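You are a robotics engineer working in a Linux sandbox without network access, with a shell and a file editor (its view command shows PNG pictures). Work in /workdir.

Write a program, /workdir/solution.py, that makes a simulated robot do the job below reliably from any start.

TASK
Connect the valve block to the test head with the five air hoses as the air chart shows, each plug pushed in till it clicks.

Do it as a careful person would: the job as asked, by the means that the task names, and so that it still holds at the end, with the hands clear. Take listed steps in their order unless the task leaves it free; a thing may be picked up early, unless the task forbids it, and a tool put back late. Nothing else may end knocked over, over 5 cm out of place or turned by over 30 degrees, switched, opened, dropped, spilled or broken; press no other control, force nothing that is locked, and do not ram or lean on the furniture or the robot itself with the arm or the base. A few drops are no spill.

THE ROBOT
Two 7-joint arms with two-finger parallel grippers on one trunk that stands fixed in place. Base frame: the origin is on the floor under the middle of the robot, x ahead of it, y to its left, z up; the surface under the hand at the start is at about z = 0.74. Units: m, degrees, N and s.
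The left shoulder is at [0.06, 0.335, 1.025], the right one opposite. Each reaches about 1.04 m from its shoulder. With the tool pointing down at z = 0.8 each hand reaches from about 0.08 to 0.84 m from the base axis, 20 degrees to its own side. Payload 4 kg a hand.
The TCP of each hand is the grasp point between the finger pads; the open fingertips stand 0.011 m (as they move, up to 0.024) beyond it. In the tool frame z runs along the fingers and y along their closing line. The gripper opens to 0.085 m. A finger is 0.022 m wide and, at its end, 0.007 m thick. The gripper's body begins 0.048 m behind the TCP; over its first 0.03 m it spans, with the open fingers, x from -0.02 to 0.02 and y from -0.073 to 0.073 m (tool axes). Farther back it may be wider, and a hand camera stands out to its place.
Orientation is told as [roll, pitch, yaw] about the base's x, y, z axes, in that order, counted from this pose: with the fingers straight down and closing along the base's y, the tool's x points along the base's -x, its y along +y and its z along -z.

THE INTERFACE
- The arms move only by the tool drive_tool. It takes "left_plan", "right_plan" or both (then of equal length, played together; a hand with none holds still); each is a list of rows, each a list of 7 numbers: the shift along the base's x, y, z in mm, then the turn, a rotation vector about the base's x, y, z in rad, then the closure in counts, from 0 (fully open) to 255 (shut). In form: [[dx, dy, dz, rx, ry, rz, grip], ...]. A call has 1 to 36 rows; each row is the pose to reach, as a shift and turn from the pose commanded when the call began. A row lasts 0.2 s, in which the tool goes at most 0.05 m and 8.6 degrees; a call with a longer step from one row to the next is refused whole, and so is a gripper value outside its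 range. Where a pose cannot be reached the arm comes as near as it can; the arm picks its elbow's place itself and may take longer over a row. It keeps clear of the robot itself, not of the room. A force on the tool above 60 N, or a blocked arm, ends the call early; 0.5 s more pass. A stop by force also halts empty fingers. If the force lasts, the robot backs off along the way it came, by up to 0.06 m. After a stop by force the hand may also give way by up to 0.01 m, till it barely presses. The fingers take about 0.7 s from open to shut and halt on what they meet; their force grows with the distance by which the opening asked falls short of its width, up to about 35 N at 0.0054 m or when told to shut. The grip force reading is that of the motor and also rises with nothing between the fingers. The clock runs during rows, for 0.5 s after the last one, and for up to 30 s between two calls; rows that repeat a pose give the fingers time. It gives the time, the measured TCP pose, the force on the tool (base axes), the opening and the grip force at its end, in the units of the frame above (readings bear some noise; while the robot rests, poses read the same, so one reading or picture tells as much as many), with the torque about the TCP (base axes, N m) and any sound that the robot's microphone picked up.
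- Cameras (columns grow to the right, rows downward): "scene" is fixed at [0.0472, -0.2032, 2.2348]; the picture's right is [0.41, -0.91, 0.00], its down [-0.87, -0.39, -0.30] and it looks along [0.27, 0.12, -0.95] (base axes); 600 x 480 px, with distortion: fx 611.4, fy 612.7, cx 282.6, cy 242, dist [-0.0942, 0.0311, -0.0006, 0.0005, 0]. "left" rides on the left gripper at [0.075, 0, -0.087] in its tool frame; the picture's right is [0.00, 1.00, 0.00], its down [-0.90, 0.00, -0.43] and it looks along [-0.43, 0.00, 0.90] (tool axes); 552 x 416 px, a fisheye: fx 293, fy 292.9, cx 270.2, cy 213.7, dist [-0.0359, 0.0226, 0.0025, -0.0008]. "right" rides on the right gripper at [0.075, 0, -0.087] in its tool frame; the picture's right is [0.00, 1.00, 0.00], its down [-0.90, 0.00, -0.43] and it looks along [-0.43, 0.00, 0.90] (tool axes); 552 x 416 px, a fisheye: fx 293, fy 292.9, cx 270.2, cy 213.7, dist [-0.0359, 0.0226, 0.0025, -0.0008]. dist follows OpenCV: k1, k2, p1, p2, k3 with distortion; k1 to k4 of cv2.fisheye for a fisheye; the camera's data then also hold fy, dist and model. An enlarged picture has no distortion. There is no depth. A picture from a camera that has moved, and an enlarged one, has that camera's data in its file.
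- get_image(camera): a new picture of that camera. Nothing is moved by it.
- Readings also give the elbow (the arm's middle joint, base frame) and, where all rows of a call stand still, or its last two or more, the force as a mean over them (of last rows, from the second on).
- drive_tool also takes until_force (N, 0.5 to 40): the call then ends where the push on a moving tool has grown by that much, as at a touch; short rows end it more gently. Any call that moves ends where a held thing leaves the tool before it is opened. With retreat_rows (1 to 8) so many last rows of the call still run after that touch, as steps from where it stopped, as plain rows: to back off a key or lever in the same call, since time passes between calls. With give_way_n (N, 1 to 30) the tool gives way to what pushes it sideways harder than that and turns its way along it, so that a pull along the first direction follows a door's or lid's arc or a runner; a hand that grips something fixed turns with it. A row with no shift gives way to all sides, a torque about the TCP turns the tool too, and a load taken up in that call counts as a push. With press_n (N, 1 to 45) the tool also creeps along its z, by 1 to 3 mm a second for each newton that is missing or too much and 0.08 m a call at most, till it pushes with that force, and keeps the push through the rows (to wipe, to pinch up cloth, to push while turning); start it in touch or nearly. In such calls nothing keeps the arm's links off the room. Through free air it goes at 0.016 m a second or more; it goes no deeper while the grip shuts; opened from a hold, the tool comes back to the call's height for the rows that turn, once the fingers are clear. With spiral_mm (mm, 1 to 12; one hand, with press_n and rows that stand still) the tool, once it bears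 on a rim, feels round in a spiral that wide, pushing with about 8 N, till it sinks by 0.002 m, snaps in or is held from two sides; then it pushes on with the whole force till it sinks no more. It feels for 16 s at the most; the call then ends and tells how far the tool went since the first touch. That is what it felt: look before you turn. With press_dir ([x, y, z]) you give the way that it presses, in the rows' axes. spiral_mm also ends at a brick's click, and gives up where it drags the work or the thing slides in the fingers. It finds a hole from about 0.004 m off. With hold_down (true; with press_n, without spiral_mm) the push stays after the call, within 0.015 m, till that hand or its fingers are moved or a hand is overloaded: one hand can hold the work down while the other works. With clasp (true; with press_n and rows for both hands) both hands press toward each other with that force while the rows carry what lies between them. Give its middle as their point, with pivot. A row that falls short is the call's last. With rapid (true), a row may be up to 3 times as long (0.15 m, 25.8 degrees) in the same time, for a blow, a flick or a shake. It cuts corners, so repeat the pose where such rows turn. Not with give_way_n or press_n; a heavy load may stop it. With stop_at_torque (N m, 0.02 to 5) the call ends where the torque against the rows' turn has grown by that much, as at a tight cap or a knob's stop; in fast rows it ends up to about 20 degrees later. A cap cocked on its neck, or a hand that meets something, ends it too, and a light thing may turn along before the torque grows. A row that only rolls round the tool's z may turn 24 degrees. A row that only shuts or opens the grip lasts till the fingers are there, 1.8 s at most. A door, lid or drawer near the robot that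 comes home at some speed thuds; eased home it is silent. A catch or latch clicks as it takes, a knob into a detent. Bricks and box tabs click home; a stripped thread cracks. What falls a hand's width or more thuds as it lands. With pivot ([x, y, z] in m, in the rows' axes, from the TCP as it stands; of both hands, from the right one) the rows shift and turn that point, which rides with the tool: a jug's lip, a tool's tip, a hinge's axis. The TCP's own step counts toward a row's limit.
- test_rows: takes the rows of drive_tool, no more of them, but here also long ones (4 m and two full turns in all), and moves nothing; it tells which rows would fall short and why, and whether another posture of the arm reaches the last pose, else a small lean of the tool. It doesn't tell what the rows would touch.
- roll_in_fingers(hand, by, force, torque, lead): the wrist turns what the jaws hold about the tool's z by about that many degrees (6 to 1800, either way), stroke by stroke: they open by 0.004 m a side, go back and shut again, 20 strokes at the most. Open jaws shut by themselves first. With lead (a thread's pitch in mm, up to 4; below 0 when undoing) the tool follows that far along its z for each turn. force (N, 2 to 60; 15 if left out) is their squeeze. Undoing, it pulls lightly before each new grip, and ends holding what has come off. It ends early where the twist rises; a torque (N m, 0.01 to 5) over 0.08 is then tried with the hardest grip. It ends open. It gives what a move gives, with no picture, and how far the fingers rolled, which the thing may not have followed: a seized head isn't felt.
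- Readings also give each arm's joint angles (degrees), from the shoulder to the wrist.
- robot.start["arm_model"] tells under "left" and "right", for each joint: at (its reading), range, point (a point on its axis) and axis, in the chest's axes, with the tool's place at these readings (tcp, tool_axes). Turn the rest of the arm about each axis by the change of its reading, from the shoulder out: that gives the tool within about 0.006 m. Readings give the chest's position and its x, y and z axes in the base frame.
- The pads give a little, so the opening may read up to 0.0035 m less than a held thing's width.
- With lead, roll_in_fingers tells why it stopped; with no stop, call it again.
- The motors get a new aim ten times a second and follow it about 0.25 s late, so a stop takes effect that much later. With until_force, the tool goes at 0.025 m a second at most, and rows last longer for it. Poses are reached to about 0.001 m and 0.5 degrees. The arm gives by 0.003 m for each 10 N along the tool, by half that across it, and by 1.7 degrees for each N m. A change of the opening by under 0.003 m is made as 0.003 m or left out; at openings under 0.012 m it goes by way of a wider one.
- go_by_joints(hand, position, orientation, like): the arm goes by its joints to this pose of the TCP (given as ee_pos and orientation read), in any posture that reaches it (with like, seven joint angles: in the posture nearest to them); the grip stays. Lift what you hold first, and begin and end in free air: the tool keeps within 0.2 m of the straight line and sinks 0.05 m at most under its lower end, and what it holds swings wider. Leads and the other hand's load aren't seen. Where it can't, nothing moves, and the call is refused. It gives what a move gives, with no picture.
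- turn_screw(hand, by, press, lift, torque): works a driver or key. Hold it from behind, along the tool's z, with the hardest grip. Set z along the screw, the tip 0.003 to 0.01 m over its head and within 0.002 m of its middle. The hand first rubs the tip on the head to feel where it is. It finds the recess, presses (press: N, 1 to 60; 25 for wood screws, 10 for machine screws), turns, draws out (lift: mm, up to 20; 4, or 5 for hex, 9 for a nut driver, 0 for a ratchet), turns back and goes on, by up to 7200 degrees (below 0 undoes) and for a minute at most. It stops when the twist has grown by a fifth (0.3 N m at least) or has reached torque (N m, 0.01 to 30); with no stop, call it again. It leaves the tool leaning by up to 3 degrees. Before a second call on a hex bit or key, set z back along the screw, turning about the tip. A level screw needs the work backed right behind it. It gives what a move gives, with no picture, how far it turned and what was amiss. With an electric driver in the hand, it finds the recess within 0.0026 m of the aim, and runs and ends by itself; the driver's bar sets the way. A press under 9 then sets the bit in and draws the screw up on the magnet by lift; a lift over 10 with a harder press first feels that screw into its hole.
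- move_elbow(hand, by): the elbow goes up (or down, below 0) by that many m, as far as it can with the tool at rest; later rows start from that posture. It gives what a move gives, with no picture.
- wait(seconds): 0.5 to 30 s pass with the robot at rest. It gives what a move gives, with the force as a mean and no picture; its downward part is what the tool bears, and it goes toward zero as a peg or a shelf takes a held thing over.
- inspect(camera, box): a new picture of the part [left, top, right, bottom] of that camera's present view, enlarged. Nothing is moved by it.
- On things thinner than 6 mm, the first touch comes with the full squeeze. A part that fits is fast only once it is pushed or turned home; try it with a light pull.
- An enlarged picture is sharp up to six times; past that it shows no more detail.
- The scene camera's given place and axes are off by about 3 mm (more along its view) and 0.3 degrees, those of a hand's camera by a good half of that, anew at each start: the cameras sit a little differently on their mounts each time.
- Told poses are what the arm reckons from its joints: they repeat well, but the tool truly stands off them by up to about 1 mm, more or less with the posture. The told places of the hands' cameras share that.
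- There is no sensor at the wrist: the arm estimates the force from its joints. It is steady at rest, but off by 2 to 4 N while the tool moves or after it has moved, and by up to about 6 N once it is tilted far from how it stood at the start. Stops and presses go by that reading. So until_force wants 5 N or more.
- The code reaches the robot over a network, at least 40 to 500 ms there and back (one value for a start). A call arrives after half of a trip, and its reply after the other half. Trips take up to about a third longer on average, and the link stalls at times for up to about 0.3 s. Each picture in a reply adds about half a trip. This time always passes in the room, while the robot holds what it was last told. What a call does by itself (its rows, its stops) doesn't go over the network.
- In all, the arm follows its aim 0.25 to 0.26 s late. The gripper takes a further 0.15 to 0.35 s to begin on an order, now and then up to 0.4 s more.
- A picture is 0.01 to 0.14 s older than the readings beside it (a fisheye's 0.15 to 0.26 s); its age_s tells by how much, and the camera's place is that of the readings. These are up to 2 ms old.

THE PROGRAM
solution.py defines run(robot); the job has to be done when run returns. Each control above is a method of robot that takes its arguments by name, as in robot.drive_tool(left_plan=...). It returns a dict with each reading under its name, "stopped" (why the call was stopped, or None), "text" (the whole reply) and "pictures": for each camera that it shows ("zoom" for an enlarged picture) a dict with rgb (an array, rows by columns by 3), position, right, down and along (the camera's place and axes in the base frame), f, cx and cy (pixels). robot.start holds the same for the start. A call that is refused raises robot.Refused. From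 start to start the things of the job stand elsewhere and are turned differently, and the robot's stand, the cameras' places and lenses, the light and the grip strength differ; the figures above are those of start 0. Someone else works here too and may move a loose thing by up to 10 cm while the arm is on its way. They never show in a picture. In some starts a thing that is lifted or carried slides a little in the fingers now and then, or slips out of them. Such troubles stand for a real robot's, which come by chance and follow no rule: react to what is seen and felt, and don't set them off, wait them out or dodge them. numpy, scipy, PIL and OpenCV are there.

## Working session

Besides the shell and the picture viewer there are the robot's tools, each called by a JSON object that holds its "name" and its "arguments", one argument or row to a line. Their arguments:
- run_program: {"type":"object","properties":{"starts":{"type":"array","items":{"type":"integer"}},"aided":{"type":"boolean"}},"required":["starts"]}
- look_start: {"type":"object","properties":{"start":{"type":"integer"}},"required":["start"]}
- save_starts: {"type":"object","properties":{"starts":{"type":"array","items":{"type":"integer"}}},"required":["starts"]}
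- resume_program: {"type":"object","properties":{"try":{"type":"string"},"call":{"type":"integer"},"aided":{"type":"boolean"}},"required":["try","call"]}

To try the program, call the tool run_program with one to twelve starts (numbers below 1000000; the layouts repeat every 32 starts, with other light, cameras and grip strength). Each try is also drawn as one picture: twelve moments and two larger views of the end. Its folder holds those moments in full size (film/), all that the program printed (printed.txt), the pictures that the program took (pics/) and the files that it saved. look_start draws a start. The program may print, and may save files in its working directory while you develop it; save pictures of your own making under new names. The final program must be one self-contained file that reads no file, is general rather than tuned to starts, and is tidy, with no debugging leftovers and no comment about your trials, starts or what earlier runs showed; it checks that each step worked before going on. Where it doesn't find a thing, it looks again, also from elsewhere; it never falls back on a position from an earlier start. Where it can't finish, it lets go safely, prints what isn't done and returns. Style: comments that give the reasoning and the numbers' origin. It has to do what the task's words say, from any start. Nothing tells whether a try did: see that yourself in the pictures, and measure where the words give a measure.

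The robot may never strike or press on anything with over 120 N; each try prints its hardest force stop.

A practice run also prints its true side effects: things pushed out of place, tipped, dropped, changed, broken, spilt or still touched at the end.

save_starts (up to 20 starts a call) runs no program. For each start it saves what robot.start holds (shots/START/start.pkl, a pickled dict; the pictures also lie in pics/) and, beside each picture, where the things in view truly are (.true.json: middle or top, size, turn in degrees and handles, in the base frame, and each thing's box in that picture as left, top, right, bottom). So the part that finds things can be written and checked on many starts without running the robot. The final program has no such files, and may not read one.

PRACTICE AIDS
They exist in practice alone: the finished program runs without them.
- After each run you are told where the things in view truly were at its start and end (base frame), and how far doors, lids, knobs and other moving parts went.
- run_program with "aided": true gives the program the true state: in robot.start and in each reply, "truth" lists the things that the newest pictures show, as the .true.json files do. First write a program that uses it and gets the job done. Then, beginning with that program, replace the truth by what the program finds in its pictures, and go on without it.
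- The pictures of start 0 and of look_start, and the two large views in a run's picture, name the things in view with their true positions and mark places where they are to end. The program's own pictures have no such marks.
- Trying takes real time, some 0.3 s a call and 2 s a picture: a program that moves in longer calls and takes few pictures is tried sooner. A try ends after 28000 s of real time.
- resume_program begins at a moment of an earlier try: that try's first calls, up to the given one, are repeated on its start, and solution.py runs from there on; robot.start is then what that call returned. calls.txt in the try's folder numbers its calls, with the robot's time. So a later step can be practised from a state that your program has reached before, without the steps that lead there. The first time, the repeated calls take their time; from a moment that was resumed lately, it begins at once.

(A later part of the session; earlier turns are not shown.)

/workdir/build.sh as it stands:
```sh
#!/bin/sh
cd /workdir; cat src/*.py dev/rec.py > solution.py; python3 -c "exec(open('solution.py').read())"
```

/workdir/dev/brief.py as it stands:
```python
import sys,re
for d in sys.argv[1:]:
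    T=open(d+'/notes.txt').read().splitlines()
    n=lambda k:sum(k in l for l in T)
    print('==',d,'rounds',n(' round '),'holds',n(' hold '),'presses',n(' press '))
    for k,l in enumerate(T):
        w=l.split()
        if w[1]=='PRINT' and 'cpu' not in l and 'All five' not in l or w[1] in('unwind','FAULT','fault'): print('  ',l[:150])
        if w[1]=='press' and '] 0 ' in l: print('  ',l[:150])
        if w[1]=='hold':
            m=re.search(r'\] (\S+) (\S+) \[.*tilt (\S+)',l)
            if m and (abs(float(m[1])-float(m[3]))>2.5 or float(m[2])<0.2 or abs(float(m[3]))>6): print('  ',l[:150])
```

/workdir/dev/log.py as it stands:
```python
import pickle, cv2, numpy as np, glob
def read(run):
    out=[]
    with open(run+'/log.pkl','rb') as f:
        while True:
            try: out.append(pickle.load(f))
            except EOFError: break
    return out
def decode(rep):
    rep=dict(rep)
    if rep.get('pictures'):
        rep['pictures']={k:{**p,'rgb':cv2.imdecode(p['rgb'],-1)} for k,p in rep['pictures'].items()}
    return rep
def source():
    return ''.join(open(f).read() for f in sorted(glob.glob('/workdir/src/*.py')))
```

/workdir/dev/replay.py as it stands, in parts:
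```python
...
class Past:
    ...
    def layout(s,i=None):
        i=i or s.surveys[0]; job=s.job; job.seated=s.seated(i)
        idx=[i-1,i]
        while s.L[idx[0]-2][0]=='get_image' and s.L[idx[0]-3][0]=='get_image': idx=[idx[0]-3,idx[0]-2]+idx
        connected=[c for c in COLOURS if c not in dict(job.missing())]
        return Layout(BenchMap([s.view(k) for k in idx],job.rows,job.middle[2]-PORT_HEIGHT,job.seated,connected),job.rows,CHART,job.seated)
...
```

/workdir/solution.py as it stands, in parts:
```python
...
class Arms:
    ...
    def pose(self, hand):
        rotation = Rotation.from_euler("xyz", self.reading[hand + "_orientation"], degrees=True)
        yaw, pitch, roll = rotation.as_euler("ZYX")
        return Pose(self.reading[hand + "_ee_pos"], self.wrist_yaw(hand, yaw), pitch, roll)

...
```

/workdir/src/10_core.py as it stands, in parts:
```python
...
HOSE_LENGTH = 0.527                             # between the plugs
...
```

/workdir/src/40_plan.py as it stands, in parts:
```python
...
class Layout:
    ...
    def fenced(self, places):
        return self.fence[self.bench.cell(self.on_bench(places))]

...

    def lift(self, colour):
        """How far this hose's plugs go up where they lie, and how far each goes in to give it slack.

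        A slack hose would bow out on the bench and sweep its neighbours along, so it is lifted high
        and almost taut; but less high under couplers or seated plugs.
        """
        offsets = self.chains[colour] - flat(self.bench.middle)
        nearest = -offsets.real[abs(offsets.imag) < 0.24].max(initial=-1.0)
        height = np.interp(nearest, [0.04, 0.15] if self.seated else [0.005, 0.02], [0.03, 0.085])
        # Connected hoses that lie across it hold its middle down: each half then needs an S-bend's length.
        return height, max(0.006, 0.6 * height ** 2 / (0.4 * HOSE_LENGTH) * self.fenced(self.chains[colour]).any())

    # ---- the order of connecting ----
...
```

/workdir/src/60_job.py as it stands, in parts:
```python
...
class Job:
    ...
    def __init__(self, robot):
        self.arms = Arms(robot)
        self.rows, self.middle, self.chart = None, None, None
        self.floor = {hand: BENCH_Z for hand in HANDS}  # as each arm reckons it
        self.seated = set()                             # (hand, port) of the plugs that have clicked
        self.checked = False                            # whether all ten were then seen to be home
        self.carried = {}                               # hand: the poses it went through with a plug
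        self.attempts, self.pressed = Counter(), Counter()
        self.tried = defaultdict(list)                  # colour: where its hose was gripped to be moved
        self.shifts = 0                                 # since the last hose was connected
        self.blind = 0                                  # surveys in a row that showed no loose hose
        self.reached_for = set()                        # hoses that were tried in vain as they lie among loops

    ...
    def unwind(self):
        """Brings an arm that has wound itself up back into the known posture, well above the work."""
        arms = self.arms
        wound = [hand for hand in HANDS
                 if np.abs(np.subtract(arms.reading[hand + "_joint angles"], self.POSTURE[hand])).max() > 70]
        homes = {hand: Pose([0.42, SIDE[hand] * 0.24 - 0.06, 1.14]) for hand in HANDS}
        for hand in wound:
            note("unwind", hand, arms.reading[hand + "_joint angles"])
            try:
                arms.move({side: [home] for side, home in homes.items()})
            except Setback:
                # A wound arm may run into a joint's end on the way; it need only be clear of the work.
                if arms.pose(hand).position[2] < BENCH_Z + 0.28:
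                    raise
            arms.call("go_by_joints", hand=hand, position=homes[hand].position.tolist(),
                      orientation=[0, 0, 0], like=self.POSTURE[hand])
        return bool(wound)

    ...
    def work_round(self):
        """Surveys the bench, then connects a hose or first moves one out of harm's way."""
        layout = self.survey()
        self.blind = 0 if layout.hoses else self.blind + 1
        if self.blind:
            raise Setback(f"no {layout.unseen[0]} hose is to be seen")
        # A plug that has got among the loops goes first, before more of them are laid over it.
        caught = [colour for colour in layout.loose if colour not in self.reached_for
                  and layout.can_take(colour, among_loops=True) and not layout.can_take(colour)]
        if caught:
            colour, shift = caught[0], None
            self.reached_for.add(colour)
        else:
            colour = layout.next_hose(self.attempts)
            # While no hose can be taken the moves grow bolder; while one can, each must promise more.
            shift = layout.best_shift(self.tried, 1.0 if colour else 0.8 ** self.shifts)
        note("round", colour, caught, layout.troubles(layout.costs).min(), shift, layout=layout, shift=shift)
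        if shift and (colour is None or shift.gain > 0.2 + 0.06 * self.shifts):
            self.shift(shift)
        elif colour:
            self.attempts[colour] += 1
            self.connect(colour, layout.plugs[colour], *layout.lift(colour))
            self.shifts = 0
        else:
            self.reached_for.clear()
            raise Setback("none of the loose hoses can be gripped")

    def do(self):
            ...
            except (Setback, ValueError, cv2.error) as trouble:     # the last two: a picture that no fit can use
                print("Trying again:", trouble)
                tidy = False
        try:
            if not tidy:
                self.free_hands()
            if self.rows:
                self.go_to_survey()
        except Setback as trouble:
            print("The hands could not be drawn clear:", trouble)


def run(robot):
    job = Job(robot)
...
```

```bash
cd /workdir && ./build.sh; cut -c1-250 runs/040_start100/notes.txt; cat t29.py
```

```text
[4] held 8 0.0205 ok [0.016, 0.0155] [0.4023, 0.1431, 0.8501] [0.3898, -0.3651, 0.8499] [-0.3, -0.4, -0.6] [-0.5, -1.7, -2.1]
[9] held 8 0.0205 ok [0.016, 0.016] [0.403, 0.1433, 0.8498] [0.3894, -0.3656, 0.8505] [-0.4, -0.1, -0.3] [0.3, -0.5, -4.6]
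[14] held 8 0.0205 ok [0.016, 0.016] [0.4025, 0.1434, 0.8501] [0.3892, -0.3657, 0.8506] [0.5, 0.0, -1.1] [2.0, -2.4, -3.1]
[19] held 7 0.0205 ok [0.016, 0.016] [0.4024, 0.1438, 0.8497] [0.3889, -0.3655, 0.8502] [0.4, -0.7, -0.3] [-1.0, -1.9, -3.4]
[24] held 8 0.006 stopped in row 3 (right hand): the force on  [0.016, 0.016] [0.4025, 0.1609, 0.8052] [0.3882, -0.3823, 0.8053] [-1.6, -2.5, -1.2] [1.2, 1.9, -2.6]
[29] held 7 0.0205 ok [0.0155, 0.016] [0.4025, 0.1438, 0.8504] [0.3894, -0.3655, 0.8505] [-1.0, -1.6, -1.4] [0.8, -1.4, -4.1]
[32] PRINT Not done: the red hose's left plug, the red hose's right plug
[32] PRINT cpu 0.2
import sys,re,os; sys.path.insert(0,'dev')
from log import *
def plugs(r):
    out={}
    for t in r.get('truth',[]):
        if t['name'].endswith('plug'): out.setdefault(t['name'].split()[0],[]).append(np.array(t['centre']))
    return {c:sorted(v,key=lambda p:-p[1]) for c,v in out.items() if len(v)==2}
n=0
for d in sys.argv[1:]:
    L=read(d); T=open(d+'/notes.txt').read().splitlines()
    rounds=[(int(re.match(r'\[(\d+)',l)[1]),k) for k,l in enumerate(T) if ' round ' in l]
    xp=None
    for (a,k),(b,_) in zip(rounds,rounds[1:]):
        if ' lying ' not in T[k+1] and ' hold ' not in T[k+1]: continue
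        c=T[k+1].split()[2]; A,B=plugs(L[a][2]),plugs(L[b][2])
        if c not in A: continue
        n+=1
        xp=max([p[0] for r in L[-8:] for v in plugs(r[2]).values() for p in v if abs(p[2]-0.792)<0.003],default=0)+0.01
        for o in A:
            if o==c or o not in B or A[o][0][2]>0.77: continue
            mv=[q-p for p,q in zip(A[o],B[o])]
            gap=np.mean(A[c],0)[0]-np.mean(A[o],0)[0]
            if max(map(np.linalg.norm,mv))>0.015 or 0<gap<0.06:
                print(d[5:],a,c,'at %.3f'%(np.mean(A[c],0)[0]-xp),'other',o,'gap %.3f'%gap,'moved',np.round(1000*mv[0][:2]),np.round(1000*mv[1][:2]))
print(n,'carries')
```

```bash
cd /workdir && python - <<'EOF'
def sub(p,a,b):
    s=open(p).read(); assert s.count(a)==1,(p,a,s.count(a)); open(p,'w').write(s.replace(a,b))
sub('src/40_plan.py','    def lift(self, colour):','    def lift(self, colour, attempt):')
sub('src/40_plan.py','''        # Connected hoses that lie across it hold its middle down: each half then needs an S-bend's length.
        return height, max(0.006, 0.6 * height ** 2 / (0.4 * HOSE_LENGTH) * self.fenced(self.chains[colour]).any())
''','''        # Connected hoses across it may hold its middle down; then each half needs an S-bend's extra length.
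        held_down = attempt > 2 and self.fenced(self.chains[colour]).any()
        return height, max(0.006, held_down * 0.6 * height ** 2 / (0.4 * HOSE_LENGTH))
''')
sub('src/60_job.py','*layout.lift(colour))','*layout.lift(colour, self.attempts[colour]))')
EOF
./build.sh; python t29.py runs/036_* | cut -c1-150
```

```text
036_start100 87 white at -0.175 other red gap 0.059 moved [0. 0.] [0. 0.]
036_start101 28 green at -0.105 other yellow gap 0.017 moved [-12. -28.] [ -4. -25.]
036_start101 28 green at -0.105 other white gap 0.019 moved [-69. -15.] [ 0. -6.]
036_start101 63 white at -0.148 other red gap 0.037 moved [0. 1.] [-3.  1.]
036_start101 87 yellow at -0.131 other red gap 0.056 moved [10. -8.] [-4. -8.]
036_start102 39 green at -0.095 other red gap -0.022 moved [ 3. -3.] [-121.   50.]
036_start102 74 white at -0.093 other red gap 0.039 moved [3. 1.] [-2.  2.]
036_start103 133 red at -0.222 other blue gap 0.042 moved [0. 0.] [0. 0.]
036_start104 63 yellow at -0.065 other white gap 0.013 moved [ 4. -3.] [ 4. -4.]
036_start104 122 blue at -0.236 other red gap 0.010 moved [0. 0.] [0. 0.]
036_start104 138 blue at -0.236 other red gap 0.010 moved [0. 0.] [0. 0.]
036_start96 50 green at -0.187 other blue gap 0.031 moved [0. 1.] [-1.  0.]
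036_start96 122 yellow at -0.064 other white gap -0.047 moved [-36. -13.] [-40.  14.]
036_start97 44 yellow at -0.055 other white gap -0.003 moved [0. 2.] [-29.   8.]
036_start97 119 red at -0.220 other blue gap 0.048 moved [0. 0.] [0. 0.]
036_start98 28 yellow at -0.090 other red gap 0.024 moved [0. 0.] [0. 0.]
38 carries
```

{"name": "run_program", "arguments": {
  "starts": [105,106,107,108,109,110,111,112],
  "aided": true
}}

```text
start 105: the program ran to its end; ended at 340 s after 170 calls; force stops 0; side effects: none; picture: runs/041_start105/film.png
truly, at the start (base frame, m): blue air hose middle [0.314, 0.077, 0.746]; blue hose plug middle [0.352, 0.355, 0.748], turned -175.0 degrees; blue hose plug middle [0.235, -0.195, 0.748], turned -14.0 degrees; red air hose middle [0.287, 0.019, 0.744]; red hose plug middle [0.283, 0.302, 0.748], turned 172.0 degrees; red hose plug middle [0.294, -0.264, 0.748], turned -6.0 degrees; green air hose middle [0.426, -0.066, 0.744]; green hose plug middle [0.456, 0.215, 0.748], turned -177.0 degrees; green hose plug middle [0.388, -0.346, 0.748], turned 1.0 degrees; yellow air hose middle [0.5, 0.013, 0.744]; yellow hose plug middle [0.518, 0.297, 0.748], turned 176.0 degrees; yellow hose plug middle [0.482, -0.271, 0.748], turned -4.0 degrees; white air hose middle [0.399, 0.01, 0.745]; white hose plug middle [0.385, 0.294, 0.748], turned 176.0 degrees; white hose plug middle [0.446, -0.27, 0.748], turned 12.0 degrees
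truly, at the end (base frame, m): blue air hose middle [0.379, 0.044, 0.769]; blue hose plug middle [0.52, 0.13, 0.792], turned 90.0 degrees; blue hose plug middle [0.52, -0.058, 0.792], turned 90.0 degrees; red air hose middle [0.389, 0.052, 0.771]; red hose plug middle [0.52, 0.202, 0.792], turned 90.0 degrees; red hose plug middle [0.52, -0.094, 0.792], turned 90.0 degrees; green air hose middle [0.379, -0.035, 0.767]; green hose plug middle [0.52, 0.058, 0.792], turned 90.0 degrees; green hose plug middle [0.52, -0.13, 0.792], turned 90.0 degrees; yellow air hose middle [0.396, 0.0, 0.768]; yellow hose plug middle [0.52, 0.166, 0.792], turned 90.0 degrees; yellow hose plug middle [0.52, -0.166, 0.792], turned 90.0 degrees; white air hose middle [0.391, -0.053, 0.765]; white hose plug middle [0.52, 0.094, 0.792], turned 90.0 degrees; white hose plug middle [0.52, -0.202, 0.792], turned 90.0 degrees
All five hoses are connected as the chart shows.
cpu 20.2

start 106: the program ran to its end; ended at 428 s after 183 calls; force stops 0; side effects: none; picture: runs/041_start106/film.png
truly, at the start (base frame, m): blue air hose middle [0.318, 0.041, 0.744]; blue hose plug middle [0.315, 0.326, 0.748], turned -180.0 degrees; blue hose plug middle [0.32, -0.244, 0.748], turned 0.0 degrees; red air hose middle [0.398, 0.107, 0.744]; red hose plug middle [0.426, 0.391, 0.748], turned 174.0 degrees; red hose plug middle [0.37, -0.177, 0.748], turned -6.0 degrees; green air hose middle [0.503, -0.102, 0.746]; green hose plug middle [0.563, 0.176, 0.748], turned 163.0 degrees; green hose plug middle [0.473, -0.384, 0.748], turned -4.0 degrees; yellow air hose middle [0.532, 0.109, 0.744]; yellow hose plug middle [0.525, 0.394, 0.748], turned -179.0 degrees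; yellow hose plug middle [0.539, -0.176, 0.748], turned 1.0 degrees; white air hose middle [0.512, 0.038, 0.744]; white hose plug middle [0.51, 0.323, 0.748], turned 177.0 degrees; white hose plug middle [0.513, -0.246, 0.748], turned -1.0 degrees; air chart middle [0.818, 0.278, 0.873], turned -101.0 degrees
truly, at the end (base frame, m): blue air hose middle [0.428, 0.039, 0.769]; blue hose plug middle [0.57, 0.13, 0.792], turned 90.0 degrees; blue hose plug middle [0.57, -0.058, 0.792], turned 90.0 degrees; red air hose middle [0.439, 0.054, 0.769]; red hose plug middle [0.57, 0.202, 0.792], turned 90.0 degrees; red hose plug middle [0.57, -0.094, 0.792], turned 90.0 degrees; green air hose middle [0.428, -0.036, 0.767]; green hose plug middle [0.57, 0.058, 0.792], turned 89.0 degrees; green hose plug middle [0.57, -0.13, 0.792], turned 91.0 degrees; yellow air hose middle [0.447, -0.007, 0.765]; yellow hose plug middle [0.57, 0.166, 0.792], turned 90.0 degrees; yellow hose plug middle [0.57, -0.166, 0.792], turned 90.0 degrees; white air hose middle [0.444, -0.039, 0.766]; white hose plug middle [0.57, 0.094, 0.792], turned 90.0 degrees; white hose plug middle [0.57, -0.202, 0.792], turned 90.0 degrees; air chart middle [0.818, 0.278, 0.873], turned -101.0 degrees
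All five hoses are connected as the chart shows.
cpu 29.4

start 107: the program ran to its end; ended at 454 s after 196 calls; force stops 0; side effects: none; picture: runs/041_start107/film.png
truly, at the start (base frame, m): blue air hose middle [0.372, -0.19, 0.746]; blue hose plug middle [0.526, 0.027, 0.749], turned 122.0 degrees; blue hose plug middle [0.333, -0.462, 0.748], turned 1.0 degrees; red air hose middle [0.337, -0.061, 0.744]; red hose plug middle [0.309, 0.222, 0.748], turned -180.0 degrees; red hose plug middle [0.367, -0.345, 0.748], turned 4.0 degrees; green air hose middle [0.384, -0.174, 0.744]; green hose plug middle [0.395, 0.111, 0.748], turned 178.0 degrees; green hose plug middle [0.372, -0.459, 0.748], turned -2.0 degrees; yellow air hose middle [0.545, -0.077, 0.744]; yellow hose plug middle [0.571, 0.207, 0.748], turned 175.0 degrees; yellow hose plug middle [0.523, -0.361, 0.748], turned -4.0 degrees; white air hose middle [0.524, -0.174, 0.744]; white hose plug middle [0.549, 0.11, 0.748], turned 176.0 degrees; white hose plug middle [0.499, -0.458, 0.748], turned -4.0 degrees; air chart middle [0.795, 0.203, 0.873], turned -71.0 degrees
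truly, at the end (base frame, m): blue air hose middle [0.43, -0.118, 0.769]; blue hose plug middle [0.57, -0.02, 0.792], turned -90.0 degrees; blue hose plug middle [0.57, -0.208, 0.792], turned -90.0 degrees; red air hose middle [0.438, -0.096, 0.774]; red hose plug middle [0.57, 0.052, 0.792], turned 90.0 degrees; red hose plug middle [0.57, -0.244, 0.792], turned 90.0 degrees; green air hose middle [0.429, -0.182, 0.768]; green hose plug middle [0.57, -0.092, 0.792], turned 90.0 degrees; green hose plug middle [0.57, -0.28, 0.792], turned 90.0 degrees; yellow air hose middle [0.447, -0.15, 0.765]; yellow hose plug middle [0.57, 0.016, 0.792], turned 90.0 degrees; yellow hose plug middle [0.57, -0.316, 0.792], turned 90.0 degrees; white air hose middle [0.44, -0.204, 0.765]; white hose plug middle [0.57, -0.056, 0.792], turned 90.0 degrees; white hose plug middle [0.57, -0.352, 0.792], turned 90.0 degrees; air chart middle [0.795, 0.203, 0.873], turned -71.0 degrees
Trying again: stopped in row 5 (left hand): the force on the tool changed by as much as was asked; the commanded pose now lies on the row's line, as far along as the tool got
Trying again: stopped in row 4 (left hand): the force on the tool changed by as much as was asked; the commanded pose now lies on the row's line, as far along as the tool got
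All five hoses are connected as the chart shows.
cpu 27.5

start 108: the program ran to its end; ended at 364 s after 162 calls; force stops 0; side effects: none; picture: runs/041_start108/film.png
truly, at the start (base frame, m): blue air hose middle [0.262, -0.111, 0.745]; blue hose plug middle [0.314, 0.167, 0.749], turned 162.0 degrees; blue hose plug middle [0.255, -0.395, 0.748], turned 1.0 degrees; red air hose middle [0.293, -0.032, 0.744]; red hose plug middle [0.282, 0.253, 0.748], turned -180.0 degrees; red hose plug middle [0.294, -0.316, 0.748], turned -1.0 degrees; green air hose middle [0.44, -0.118, 0.744]; green hose plug middle [0.47, 0.166, 0.748], turned 174.0 degrees; green hose plug middle [0.41, -0.401, 0.748], turned -6.0 degrees; yellow air hose middle [0.36, 0.023, 0.744]; yellow hose plug middle [0.328, 0.306, 0.748], turned -174.0 degrees; yellow hose plug middle [0.392, -0.261, 0.748], turned 6.0 degrees; white air hose middle [0.507, 0.027, 0.744]; white hose plug middle [0.555, 0.308, 0.748], turned 170.0 degrees; white hose plug middle [0.46, -0.254, 0.748], turned -10.0 degrees
truly, at the end (base frame, m): blue air hose middle [0.378, -0.012, 0.767]; blue hose plug middle [0.52, 0.08, 0.792], turned 90.0 degrees; blue hose plug middle [0.52, -0.108, 0.792], turned 90.0 degrees; red air hose middle [0.389, 0.005, 0.772]; red hose plug middle [0.52, 0.152, 0.792], turned 90.0 degrees; red hose plug middle [0.52, -0.144, 0.792], turned 90.0 degrees; green air hose middle [0.379, -0.086, 0.766]; green hose plug middle [0.52, 0.008, 0.792], turned 90.0 degrees; green hose plug middle [0.52, -0.18, 0.792], turned 90.0 degrees; yellow air hose middle [0.397, -0.05, 0.765]; yellow hose plug middle [0.52, 0.116, 0.792], turned 90.0 degrees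; yellow hose plug middle [0.52, -0.216, 0.792], turned 90.0 degrees; white air hose middle [0.39, -0.102, 0.764]; white hose plug middle [0.52, 0.044, 0.792], turned 90.0 degrees; white hose plug middle [0.52, -0.252, 0.792], turned 90.0 degrees; air chart middle [0.726, 0.314, 0.873], turned -88.0 degrees
All five hoses are connected as the chart shows.
cpu 19.7

start 109: the program ran to its end; ended at 398 s after 163 calls; force stops 0; side effects: none; picture: runs/041_start109/film.png
truly, at the start (base frame, m): blue air hose middle [0.264, 0.011, 0.744]; blue hose plug middle [0.279, 0.296, 0.748], turned 177.0 degrees; blue hose plug middle [0.248, -0.273, 0.748], turned -3.0 degrees; red air hose middle [0.313, -0.086, 0.744]; red hose plug middle [0.312, 0.199, 0.748], turned 180.0 degrees; red hose plug middle [0.313, -0.371, 0.748], turned 0.0 degrees; green air hose middle [0.432, -0.151, 0.746]; green hose plug middle [0.326, 0.104, 0.75], turned -140.0 degrees; green hose plug middle [0.452, -0.431, 0.748], turned -2.0 degrees; yellow air hose middle [0.477, 0.047, 0.744]; yellow hose plug middle [0.474, 0.332, 0.748], turned -176.0 degrees; yellow hose plug middle [0.47, -0.238, 0.748], turned 0.0 degrees; white air hose middle [0.403, 0.028, 0.744]; white hose plug middle [0.387, 0.313, 0.748], turned -177.0 degrees; white hose plug middle [0.419, -0.257, 0.748], turned 3.0 degrees; air chart middle [0.726, 0.296, 0.873], turned -84.0 degrees
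truly, at the end (base frame, m): blue air hose middle [0.378, -0.01, 0.769]; blue hose plug middle [0.52, 0.08, 0.792], turned 90.0 degrees; blue hose plug middle [0.52, -0.108, 0.792], turned 90.0 degrees; red air hose middle [0.389, 0.004, 0.769]; red hose plug middle [0.52, 0.152, 0.792], turned 90.0 degrees; red hose plug middle [0.52, -0.144, 0.792], turned 90.0 degrees; green air hose middle [0.379, -0.086, 0.766]; green hose plug middle [0.52, 0.008, 0.792], turned 90.0 degrees; green hose plug middle [0.52, -0.18, 0.792], turned 90.0 degrees; yellow air hose middle [0.397, -0.05, 0.765]; yellow hose plug middle [0.52, 0.116, 0.792], turned 90.0 degrees; yellow hose plug middle [0.52, -0.216, 0.792], turned 90.0 degrees; white air hose middle [0.39, -0.101, 0.766]; white hose plug middle [0.52, 0.044, 0.792], turned 90.0 degrees; white hose plug middle [0.52, -0.252, 0.792], turned 90.0 degrees; air chart middle [0.726, 0.296, 0.873], turned -84.0 degrees
All five hoses are connected as the chart shows.
cpu 21.9

start 110: the program ran to its end; ended at 371 s after 162 calls; force stops 0; side effects: none; picture: runs/041_start110/film.png
truly, at the start (base frame, m): blue air hose middle [0.435, 0.091, 0.746]; blue hose plug middle [0.477, 0.372, 0.748], turned 173.0 degrees; blue hose plug middle [0.353, -0.179, 0.748], turned -24.0 degrees; red air hose middle [0.389, 0.01, 0.744]; red hose plug middle [0.378, 0.293, 0.748], turned 176.0 degrees; red hose plug middle [0.418, -0.272, 0.748], turned 1.0 degrees; green air hose middle [0.535, 0.096, 0.744]; green hose plug middle [0.601, 0.374, 0.748], turned 167.0 degrees; green hose plug middle [0.469, -0.181, 0.748], turned -13.0 degrees; yellow air hose middle [0.606, -0.069, 0.744]; yellow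 hose plug middle [0.607, 0.216, 0.748], turned 179.0 degrees; yellow hose plug middle [0.606, -0.354, 0.748], turned 0.0 degrees; white air hose middle [0.576, 0.007, 0.744]; white hose plug middle [0.601, 0.291, 0.748], turned 174.0 degrees; white hose plug middle [0.55, -0.277, 0.748], turned -5.0 degrees
truly, at the end (base frame, m): blue air hose middle [0.478, 0.038, 0.767]; blue hose plug middle [0.62, 0.13, 0.792], turned 90.0 degrees; blue hose plug middle [0.62, -0.058, 0.792], turned 90.0 degrees; red air hose middle [0.488, 0.055, 0.773]; red hose plug middle [0.62, 0.202, 0.792], turned 90.0 degrees; red hose plug middle [0.62, -0.094, 0.792], turned 90.0 degrees; green air hose middle [0.479, -0.036, 0.767]; green hose plug middle [0.62, 0.058, 0.792], turned 90.0 degrees; green hose plug middle [0.62, -0.13, 0.792], turned 90.0 degrees; yellow air hose middle [0.496, 0.0, 0.767]; yellow hose plug middle [0.62, 0.166, 0.792], turned 90.0 degrees; yellow hose plug middle [0.62, -0.166, 0.792], turned 90.0 degrees; white air hose middle [0.491, -0.053, 0.764]; white hose plug middle [0.62, 0.094, 0.791], turned 90.0 degrees; white hose plug middle [0.62, -0.202, 0.792], turned 90.0 degrees; air chart middle [0.85, 0.231, 0.873], turned -97.0 degrees
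All five hoses are connected as the chart shows.
cpu 19.6

start 111: the program ran to its end; ended at 489 s after 217 calls; force stops 0; side effects: none; picture: runs/041_start111/film.png
truly, at the start (base frame, m): blue air hose middle [0.327, 0.012, 0.746]; blue hose plug middle [0.361, 0.294, 0.748], turned 173.0 degrees; blue hose plug middle [0.264, -0.264, 0.748], turned -22.0 degrees; red air hose middle [0.305, -0.068, 0.744]; red hose plug middle [0.31, 0.216, 0.748], turned 176.0 degrees; red hose plug middle [0.313, -0.352, 0.748], turned -3.0 degrees; green air hose middle [0.472, 0.067, 0.744]; green hose plug middle [0.447, 0.35, 0.748], turned -177.0 degrees; green hose plug middle [0.476, -0.217, 0.748], turned -7.0 degrees; yellow air hose middle [0.456, -0.076, 0.746]; yellow hose plug middle [0.525, 0.2, 0.748], turned 168.0 degrees; yellow hose plug middle [0.388, -0.353, 0.748], turned -11.0 degrees; white air hose middle [0.499, -0.056, 0.745]; white hose plug middle [0.442, 0.222, 0.748], turned 17.0 degrees; white hose plug middle [0.548, -0.336, 0.749], turned -167.0 degrees; air chart middle [0.688, 0.335, 0.873], turned -72.0 degrees
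truly, at the end (base frame, m): blue air hose middle [0.378, -0.013, 0.767]; blue hose plug middle [0.52, 0.08, 0.792], turned 90.0 degrees; blue hose plug middle [0.52, -0.108, 0.792], turned 90.0 degrees; red air hose middle [0.388, 0.005, 0.773]; red hose plug middle [0.52, 0.152, 0.792], turned 90.0 degrees; red hose plug middle [0.52, -0.144, 0.792], turned 90.0 degrees; green air hose middle [0.378, -0.085, 0.767]; green hose plug middle [0.52, 0.008, 0.792], turned 90.0 degrees; green hose plug middle [0.52, -0.18, 0.792], turned 90.0 degrees; yellow air hose middle [0.397, -0.05, 0.765]; yellow hose plug middle [0.52, 0.116, 0.792], turned 90.0 degrees; yellow hose plug middle [0.52, -0.216, 0.792], turned 90.0 degrees; white air hose middle [0.391, -0.104, 0.769]; white hose plug middle [0.52, 0.044, 0.792], turned -90.0 degrees; white hose plug middle [0.52, -0.252, 0.792], turned -90.0 degrees; air chart middle [0.688, 0.335, 0.873], turned -72.0 degrees
Trying again: the right fingers shut on 18.5 mm
All five hoses are connected as the chart shows.
cpu 35.2

start 112: the program ran to its end; ended at 396 s after 175 calls; force stops 0; side effects: none; picture: runs/041_start112/film.png
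truly, at the start (base frame, m): blue air hose middle [0.363, -0.121, 0.744]; blue hose plug middle [0.348, 0.163, 0.748], turned -177.0 degrees; blue hose plug middle [0.378, -0.406, 0.748], turned 3.0 degrees; red air hose middle [0.384, -0.056, 0.744]; red hose plug middle [0.358, 0.227, 0.748], turned -175.0 degrees; red hose plug middle [0.41, -0.34, 0.748], turned 5.0 degrees; green air hose middle [0.506, -0.229, 0.748]; green hose plug middle [0.438, 0.046, 0.748], turned -162.0 degrees; green hose plug middle [0.586, -0.501, 0.748], turned 19.0 degrees; yellow air hose middle [0.478, -0.087, 0.745]; yellow hose plug middle [0.463, 0.195, 0.748], turned 175.0 degrees; yellow hose plug middle [0.523, -0.366, 0.748], turned 7.0 degrees; white air hose middle [0.503, -0.16, 0.746]; white hose plug middle [0.553, 0.119, 0.748], turned 178.0 degrees; white hose plug middle [0.443, -0.439, 0.748], turned -9.0 degrees
truly, at the end (base frame, m): blue air hose middle [0.478, -0.111, 0.769]; blue hose plug middle [0.62, -0.02, 0.792], turned 90.0 degrees; blue hose plug middle [0.62, -0.208, 0.792], turned 90.0 degrees; red air hose middle [0.489, -0.095, 0.768]; red hose plug middle [0.62, 0.052, 0.792], turned 90.0 degrees; red hose plug middle [0.62, -0.243, 0.792], turned 89.0 degrees; green air hose middle [0.494, -0.195, 0.772]; green hose plug middle [0.62, -0.092, 0.792], turned -90.0 degrees; green hose plug middle [0.62, -0.28, 0.792], turned -90.0 degrees; yellow air hose middle [0.496, -0.158, 0.765]; yellow hose plug middle [0.62, 0.016, 0.792], turned 90.0 degrees; yellow hose plug middle [0.62, -0.316, 0.792], turned 90.0 degrees; white air hose middle [0.493, -0.19, 0.768]; white hose plug middle [0.62, -0.056, 0.792], turned 90.0 degrees; white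 hose plug middle [0.62, -0.352, 0.792], turned 89.0 degrees; air chart middle [0.853, 0.188, 0.873], turned -85.0 degrees
All five hoses are connected as the chart shows.
cpu 32.2
```

```bash
cd /workdir; python dev/brief.py runs/041_*; cut -c1-150 runs/041_start107/notes.txt | grep -v " seat \| press \| hold "; grep -B3 -A2 "18.5 mm" runs/041_start111/notes.txt | cut -c1-150
```

```text
== runs/041_start105 rounds 6 holds 10 presses 10
   [167] unwind right [-138.6, -6.0, -149.0, 102.4, -3.3, 72.5, 170.3]
== runs/041_start106 rounds 8 holds 10 presses 10
   [136] hold red left [ 11.8   0.5 -16.8] 8.81 0.4423649 [ 11.   -0.8 -15.9] tilt 8 yaw 90.0
== runs/041_start107 rounds 9 holds 10 presses 10
   [119] PRINT Trying again: stopped in row 5 (left hand): the force on the tool changed by as much as was asked; the commanded pose now lies on the row'
   [133] PRINT Trying again: stopped in row 4 (left hand): the force on the tool changed by as much as was asked; the commanded pose now lies on the row'
== runs/041_start108 rounds 6 holds 10 presses 11
   [97] press white right [ 9.6 -0.1 -0.6] [1.1 0.9 1. ] 0  [ 10.7   0.8 -16.4] tilt -1 yaw 91.0
== runs/041_start109 rounds 6 holds 10 presses 12
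   [112] press red left [10.2 -0.7 -0.2] [0.1 0.4 1.2] 0  [ 10.1  -0.2 -17.6] tilt -2 yaw 90.0
   [139] press blue left [10.2 -0.6  0.2] [-0.7  0.3 -0.1] 0 d from two [  9.6  -0.7 -17.8] tilt -2 yaw 89.0
== runs/041_start110 rounds 6 holds 10 presses 11
   [53] press white left [ 9.5 -0.1 -0.5] [-0.3  0.1  0. ] 0  [ 10.4   0.2 -17.2] tilt 0 yaw 90.0
== runs/041_start111 rounds 10 holds 10 presses 10
   [55] hold yellow left [ 11.4   0.2 -16.9] -9.56 0.45547518 [ 11.   -0.6 -15.2] tilt -10 yaw 91.0
   [124] PRINT Trying again: the right fingers shut on 18.5 mm
   [179] unwind right [-169.2, -3.2, -173.8, 104.7, -0.1, 72.0, 175.6]
== runs/041_start112 rounds 7 holds 10 presses 11
   [134] press red right [ 9.7 -0.5  0.6] [-0.4  1.2  0. ] 0  [ 10.8  -0.9 -18. ] tilt -2 yaw 90.0
[17] round green [] 2.66 shift white right g1.83 at [ 0.501 -0.384] yaw -91 by [-0.032  0.023] turn 8 o17 lift 25 cost 0.00
[28] round yellow [] 0.702 shift blue left g0.68 at [ 0.447 -0.027] yaw 42 by [-0.005  0.04 ] turn -8 o17 lift 25 cost 0.00
[39] round yellow [] 0.00249 None
[41] lying yellow left [ 2.   0.3 -0.2] 0.945 None
[42] lying yellow right [ 1.1  1.7 -0.4] 0.967 None
[63] round white [] 0.00246 None
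[65] lying white left [-1.4  1.1  0.1] 1 None
[66] lying white right [0.4 3.9 0.1] 0.914 None
[87] round blue ['blue'] 1.01 None
[89] lying blue left [-0.1  0.9 -0.1] 0.957 None
[90] lying blue right [ 2.4  3.2 -0.1] 0.946 None
[111] round green [] 0 None
[113] lying green left [ 1.5  2.2 -0.6] 0.934 None
[114] lying green right [ 0.9  2.3 -0.3] 0.989 None
[119] PRINT Trying again: stopped in row 5 (left hand): the force on the tool changed by as much as was asked; the commanded pose now lies on the row'
[125] round green [] 0 None
[127] lying green left [ 1.4  2.3 -0.4] 0.923 None
[128] lying green right [ 1.   2.  -0.2] 0.989 None
[133] PRINT Trying again: stopped in row 4 (left hand): the force on the tool changed by as much as was asked; the commanded pose now lies on the row'
[139] round green [] 0 None
[141] lying green left [ 1.3  2.7 -0.5] 0.945 None
[142] lying green right [ 1.5  2.6 -0.3] 0.967 None
[163] round red [] 0 None
[165] lying red left [ 2.1  0.2 -0.4] 0.924 None
[166] lying red right [ 1.9  1.1 -0. ] 0.957 None
[196] PRINT All five hoses are connected as the chart shows.
[196] PRINT cpu 27.5
[115] round green [] 0 None
[117] lying green left [-0.3 -0.9 -0.3] 0.967 None
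[118] lying green right [ 1.8  0.9 -0.5] 0.978 [-0.  3.  0.]
[124] PRINT Trying again: the right fingers shut on 18.5 mm
[129] round green ['green'] 1.09 None
[131] lying green left [ 0.5 -0.  -0.4] 0.946 [-0. -3.  0.]
```

```bash
cd /workdir && python - <<'EOF'
def sub(p,a,b):
    s=open(p).read(); assert s.count(a)==1,(p,a,s.count(a)); open(p,'w').write(s.replace(a,b))
sub('src/40_plan.py','    def lift(self, colour, attempt):','    def lift(self, colour, tugged):')
sub('src/40_plan.py','held_down = attempt > 2 and','held_down = tugged and')
sub('src/60_job.py','''*layout.lift(colour, self.attempts[colour]))
            self.shifts = 0
''','''*layout.lift(colour, self.tugged))
            self.shifts, self.tugged = 0, False
''')
sub('src/60_job.py','''        self.shifts = 0                                 # since the last hose was connected
''','''        self.shifts = 0                                 # since the last hose was connected
        self.tugged = False                             # whether a pull has stopped a carry since then
''')
sub('src/60_job.py','''        except Setback:
            for hand, path in paths.items():
                now = self.arms.pose(hand).position
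''','''        except Setback as trouble:
            self.tugged |= "force" in str(trouble)
            for hand, path in paths.items():
                now = self.arms.pose(hand).position
''')
EOF
./build.sh; cat dev/exp_fault.py >> solution.py
```

```text
(no output)
```

{"name": "run_program", "arguments": {
  "starts": [99,113,114,115,139],
  "aided": true
}}

```text
start 99: the program ran to its end; ended at 590 s after 281 calls; force stops 0; side effects: none; picture: runs/042_start99/film.png
truly, at the start (base frame, m): blue air hose middle [0.283, -0.124, 0.744]; blue hose plug middle [0.295, 0.16, 0.748], turned 177.0 degrees; blue hose plug middle [0.27, -0.409, 0.748], turned -3.0 degrees; red air hose middle [0.318, 0.018, 0.744]; red hose plug middle [0.306, 0.303, 0.748], turned -178.0 degrees; red hose plug middle [0.329, -0.267, 0.748], turned 2.0 degrees; green air hose middle [0.466, 0.009, 0.746]; green hose plug middle [0.463, 0.294, 0.748], turned 176.0 degrees; green hose plug middle [0.476, -0.275, 0.748], turned 2.0 degrees; yellow air hose middle [0.41, 0.051, 0.744]; yellow hose plug middle [0.429, 0.336, 0.748], turned 176.0 degrees; yellow hose plug middle [0.391, -0.233, 0.748], turned -4.0 degrees; white air hose middle [0.466, -0.124, 0.744]; white hose plug middle [0.494, 0.159, 0.748], turned 174.0 degrees; white hose plug middle [0.442, -0.408, 0.748], turned -3.0 degrees; air chart middle [0.738, 0.245, 0.873], turned -71.0 degrees
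truly, at the end (base frame, m): blue air hose middle [0.378, -0.012, 0.768]; blue hose plug middle [0.52, 0.08, 0.792], turned 90.0 degrees; blue hose plug middle [0.52, -0.108, 0.792], turned 90.0 degrees; red air hose middle [0.39, 0.005, 0.768]; red hose plug middle [0.52, 0.152, 0.792], turned 90.0 degrees; red hose plug middle [0.52, -0.144, 0.792], turned 90.0 degrees; green air hose middle [0.38, -0.096, 0.765]; green hose plug middle [0.52, 0.008, 0.792], turned 90.0 degrees; green hose plug middle [0.52, -0.18, 0.792], turned 91.0 degrees; yellow air hose middle [0.397, -0.047, 0.764]; yellow hose plug middle [0.52, 0.116, 0.792], turned 90.0 degrees; yellow hose plug middle [0.52, -0.216, 0.792], turned 90.0 degrees; white air hose middle [0.391, -0.102, 0.768]; white hose plug middle [0.52, 0.044, 0.792], turned 90.0 degrees; white hose plug middle [0.52, -0.252, 0.792], turned 90.0 degrees; air chart middle [0.738, 0.245, 0.873], turned -71.0 degrees
Trying again: the red plug slipped out of the left hand
Trying again: the red plug slipped out of the right hand
All five hoses are connected as the chart shows.
cpu 39.0

start 113: the program ran to its end; ended at 787 s after 381 calls; force stops 0; side effects: none; picture: runs/042_start113/film.png
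truly, at the start (base frame, m): blue air hose middle [0.417, -0.196, 0.749]; blue hose plug middle [0.627, -0.033, 0.748], turned 110.0 degrees; blue hose plug middle [0.342, -0.445, 0.748], turned 8.0 degrees; red air hose middle [0.269, -0.041, 0.744]; red hose plug middle [0.29, 0.243, 0.748], turned 175.0 degrees; red hose plug middle [0.254, -0.326, 0.748], turned -4.0 degrees; green air hose middle [0.33, 0.033, 0.744]; green hose plug middle [0.315, 0.318, 0.748], turned -178.0 degrees; green hose plug middle [0.364, -0.249, 0.748], turned 12.0 degrees; yellow air hose middle [0.418, 0.037, 0.744]; yellow hose plug middle [0.367, 0.317, 0.748], turned -170.0 degrees; yellow hose plug middle [0.468, -0.244, 0.748], turned 10.0 degrees; white air hose middle [0.483, -0.103, 0.744]; white hose plug middle [0.471, 0.182, 0.748], turned -178.0 degrees; white hose plug middle [0.495, -0.388, 0.748], turned 2.0 degrees
truly, at the end (base frame, m): blue air hose middle [0.383, -0.043, 0.765]; blue hose plug middle [0.52, 0.08, 0.791], turned 91.0 degrees; blue hose plug middle [0.52, -0.108, 0.792], turned 91.0 degrees; red air hose middle [0.396, 0.003, 0.773]; red hose plug middle [0.518, 0.152, 0.791], turned 90.0 degrees; red hose plug middle [0.52, -0.144, 0.792], turned 90.0 degrees; green air hose middle [0.378, -0.086, 0.767]; green hose plug middle [0.52, 0.008, 0.792], turned 90.0 degrees; green hose plug middle [0.52, -0.18, 0.792], turned 90.0 degrees; yellow air hose middle [0.396, -0.039, 0.776]; yellow hose plug middle [0.52, 0.116, 0.792], turned 90.0 degrees; yellow hose plug middle [0.52, -0.216, 0.792], turned 90.0 degrees; white air hose middle [0.394, -0.085, 0.766]; white hose plug middle [0.52, 0.044, 0.792], turned 90.0 degrees; white hose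 plug middle [0.52, -0.252, 0.792], turned 90.0 degrees
Trying again: stopped in row 5 (left hand): the held thing left the tool; the commanded pose is now the measured one
Trying again: the white plug slipped out of the right hand
Trying again: the right fingers shut on 18.4 mm
Trying again: the yellow plug slipped out of the left hand
Trying again: stopped in row 4 (left hand): the force on the tool changed by as much as was asked; the commanded pose now lies on the row's line, as far along as the tool got
Trying again: the left fingers shut on 0.0 mm
Trying again: the left hand fell short of [0.508 0.081 0.89 ]
All five hoses are connected as the chart shows.
cpu 66.1

start 114: the program ran to its end; ended at 673 s after 296 calls; force stops 0; side effects: none; picture: runs/042_start114/film.png
truly, at the start (base frame, m): blue air hose middle [0.328, -0.066, 0.744]; blue hose plug middle [0.32, 0.219, 0.748], turned -179.0 degrees; blue hose plug middle [0.336, -0.351, 0.748], turned 2.0 degrees; red air hose middle [0.372, -0.24, 0.744]; red hose plug middle [0.336, 0.042, 0.748], turned -174.0 degrees; red hose plug middle [0.4, -0.524, 0.748], turned 5.0 degrees; green air hose middle [0.359, -0.164, 0.746]; green hose plug middle [0.346, 0.119, 0.748], turned -172.0 degrees; green hose plug middle [0.348, -0.449, 0.748], turned 1.0 degrees; yellow air hose middle [0.45, -0.252, 0.747]; yellow hose plug middle [0.354, 0.015, 0.752], turned -159.0 degrees; yellow hose plug middle [0.516, -0.528, 0.749], turned 12.0 degrees; white air hose middle [0.415, -0.11, 0.744]; white hose plug middle [0.4, 0.175, 0.748], turned -177.0 degrees; white hose plug middle [0.43, -0.395, 0.748], turned 3.0 degrees; air chart middle [0.758, 0.087, 0.873], turned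 -95.0 degrees
truly, at the end (base frame, m): blue air hose middle [0.381, -0.113, 0.765]; blue hose plug middle [0.52, -0.02, 0.792], turned 90.0 degrees; blue hose plug middle [0.52, -0.208, 0.792], turned 90.0 degrees; red air hose middle [0.397, -0.12, 0.772]; red hose plug middle [0.52, 0.052, 0.792], turned 90.0 degrees; red hose plug middle [0.519, -0.244, 0.792], turned 91.0 degrees; green air hose middle [0.38, -0.169, 0.766]; green hose plug middle [0.52, -0.092, 0.792], turned 89.0 degrees; green hose plug middle [0.519, -0.28, 0.792], turned 91.0 degrees; yellow air hose middle [0.399, -0.152, 0.766]; yellow hose plug middle [0.52, 0.016, 0.792], turned 91.0 degrees; yellow hose plug middle [0.52, -0.316, 0.792], turned 89.0 degrees; white air hose middle [0.39, -0.205, 0.765]; white hose plug middle [0.52, -0.056, 0.792], turned 90.0 degrees; white hose plug middle [0.52, -0.352, 0.792], turned 90.0 degrees; air chart middle [0.758, 0.087, 0.873], turned -95.0 degrees
Trying again: the red plug slipped out of the left hand
Trying again: the red plug slipped out of the right hand
Trying again: the right fingers shut on 0.0 mm
Trying again: the right fingers shut on 0.0 mm
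All five hoses are connected as the chart shows.
cpu 40.5

start 115: the program ran to its end; ended at 745 s after 311 calls; force stops 0; side effects: none; picture: runs/042_start115/film.png
truly, at the start (base frame, m): blue air hose middle [0.336, 0.061, 0.744]; blue hose plug middle [0.387, 0.341, 0.748], turned 170.0 degrees; blue hose plug middle [0.286, -0.22, 0.748], turned -10.0 degrees; red air hose middle [0.461, -0.145, 0.746]; red hose plug middle [0.518, 0.129, 0.748], turned 180.0 degrees; red hose plug middle [0.373, -0.415, 0.748], turned -12.0 degrees; green air hose middle [0.496, -0.074, 0.747]; green hose plug middle [0.486, 0.211, 0.748], turned -174.0 degrees; green hose plug middle [0.5, -0.359, 0.748], turned 0.0 degrees; yellow air hose middle [0.399, -0.121, 0.745]; yellow hose plug middle [0.384, 0.163, 0.748], turned -175.0 degrees; yellow hose plug middle [0.418, -0.405, 0.748], turned 6.0 degrees; white air hose middle [0.463, -0.06, 0.744]; white hose plug middle [0.424, 0.221, 0.748], turned -179.0 degrees; white hose plug middle [0.534, -0.335, 0.748], turned 14.0 degrees; air chart middle [0.726, 0.263, 0.873], turned -72.0 degrees
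truly, at the end (base frame, m): blue air hose middle [0.229, -0.103, 0.035]; blue hose plug middle [0.196, 0.03, 0.055], turned -90.0 degrees; red air hose middle [0.393, 0.001, 0.768]; red hose plug middle [0.52, 0.152, 0.792], turned -90.0 degrees; red hose plug middle [0.52, -0.144, 0.792], turned -88.0 degrees; green air hose middle [0.391, -0.079, 0.771]; green hose plug middle [0.52, 0.009, 0.792], turned 89.0 degrees; green hose plug middle [0.52, -0.18, 0.792], turned 91.0 degrees; yellow air hose middle [0.398, -0.053, 0.764]; yellow hose plug middle [0.52, 0.116, 0.792], turned 90.0 degrees; yellow hose plug middle [0.52, -0.216, 0.792], turned 90.0 degrees; white air hose middle [0.391, -0.094, 0.767]; white hose plug middle [0.52, 0.044, 0.792], turned 90.0 degrees; white hose plug middle [0.52, -0.252, 0.792], turned 90.0 degrees; air chart middle [0.726, 0.263, 0.873], turned -72.0 degrees
Trying again: the blue plug slipped out of the left hand
Trying again: the right fingers shut on 0.0 mm
Trying again: the white plug slipped out of the right hand
Trying again: no blue hose is to be seen
Trying again: no blue hose is to be seen
Trying again: no blue hose is to be seen
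Not done: the blue hose's left plug, the blue hose's right plug
cpu 85.9

start 139: the program ran to its end; ended at 681 s after 344 calls; force stops 0; side effects: none; picture: runs/042_start139/film.png
truly, at the start (base frame, m): blue air hose middle [0.372, -0.19, 0.746]; blue hose plug middle [0.526, 0.027, 0.749], turned 122.0 degrees; blue hose plug middle [0.333, -0.462, 0.748], turned 1.0 degrees; red air hose middle [0.337, -0.061, 0.744]; red hose plug middle [0.309, 0.222, 0.748], turned -180.0 degrees; red hose plug middle [0.367, -0.345, 0.748], turned 4.0 degrees; green air hose middle [0.384, -0.174, 0.744]; green hose plug middle [0.395, 0.111, 0.748], turned 178.0 degrees; green hose plug middle [0.372, -0.459, 0.748], turned -2.0 degrees; yellow air hose middle [0.545, -0.077, 0.744]; yellow hose plug middle [0.571, 0.207, 0.748], turned 175.0 degrees; yellow hose plug middle [0.523, -0.361, 0.748], turned -4.0 degrees; white air hose middle [0.524, -0.174, 0.744]; white hose plug middle [0.549, 0.11, 0.748], turned 176.0 degrees; white hose plug middle [0.499, -0.458, 0.748], turned -4.0 degrees
truly, at the end (base frame, m): blue air hose middle [0.432, -0.139, 0.765]; blue hose plug middle [0.57, -0.02, 0.792], turned 90.0 degrees; blue hose plug middle [0.57, -0.208, 0.792], turned 90.0 degrees; red air hose middle [0.438, -0.095, 0.773]; red hose plug middle [0.57, 0.052, 0.792], turned 89.0 degrees; red hose plug middle [0.57, -0.244, 0.792], turned 90.0 degrees; green air hose middle [0.428, -0.192, 0.769]; green hose plug middle [0.57, -0.092, 0.792], turned 90.0 degrees; green hose plug middle [0.57, -0.28, 0.792], turned 91.0 degrees; yellow air hose middle [0.448, -0.156, 0.763]; yellow hose plug middle [0.57, 0.016,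 0.792], turned 90.0 degrees; yellow hose plug middle [0.57, -0.316, 0.792], turned 90.0 degrees; white air hose middle [0.443, -0.194, 0.768]; white hose plug middle [0.57, -0.056, 0.792], turned 90.0 degrees; white hose plug middle [0.57, -0.352, 0.792], turned 90.0 degrees; air chart middle [0.795, 0.203, 0.873], turned -71.0 degrees
Trying again: stopped in row 5 (right hand): the force on the tool changed by as much as was asked; the commanded pose now lies on the row's line, as far along as the tool got
Trying again: the white plug slipped out of the left hand
Trying again: the green plug slipped out of the right hand
Trying again: the left fingers shut on 18.4 mm
Trying again: the left fingers shut on 18.1 mm
All five hoses are connected as the chart shows.
cpu 55.2
```

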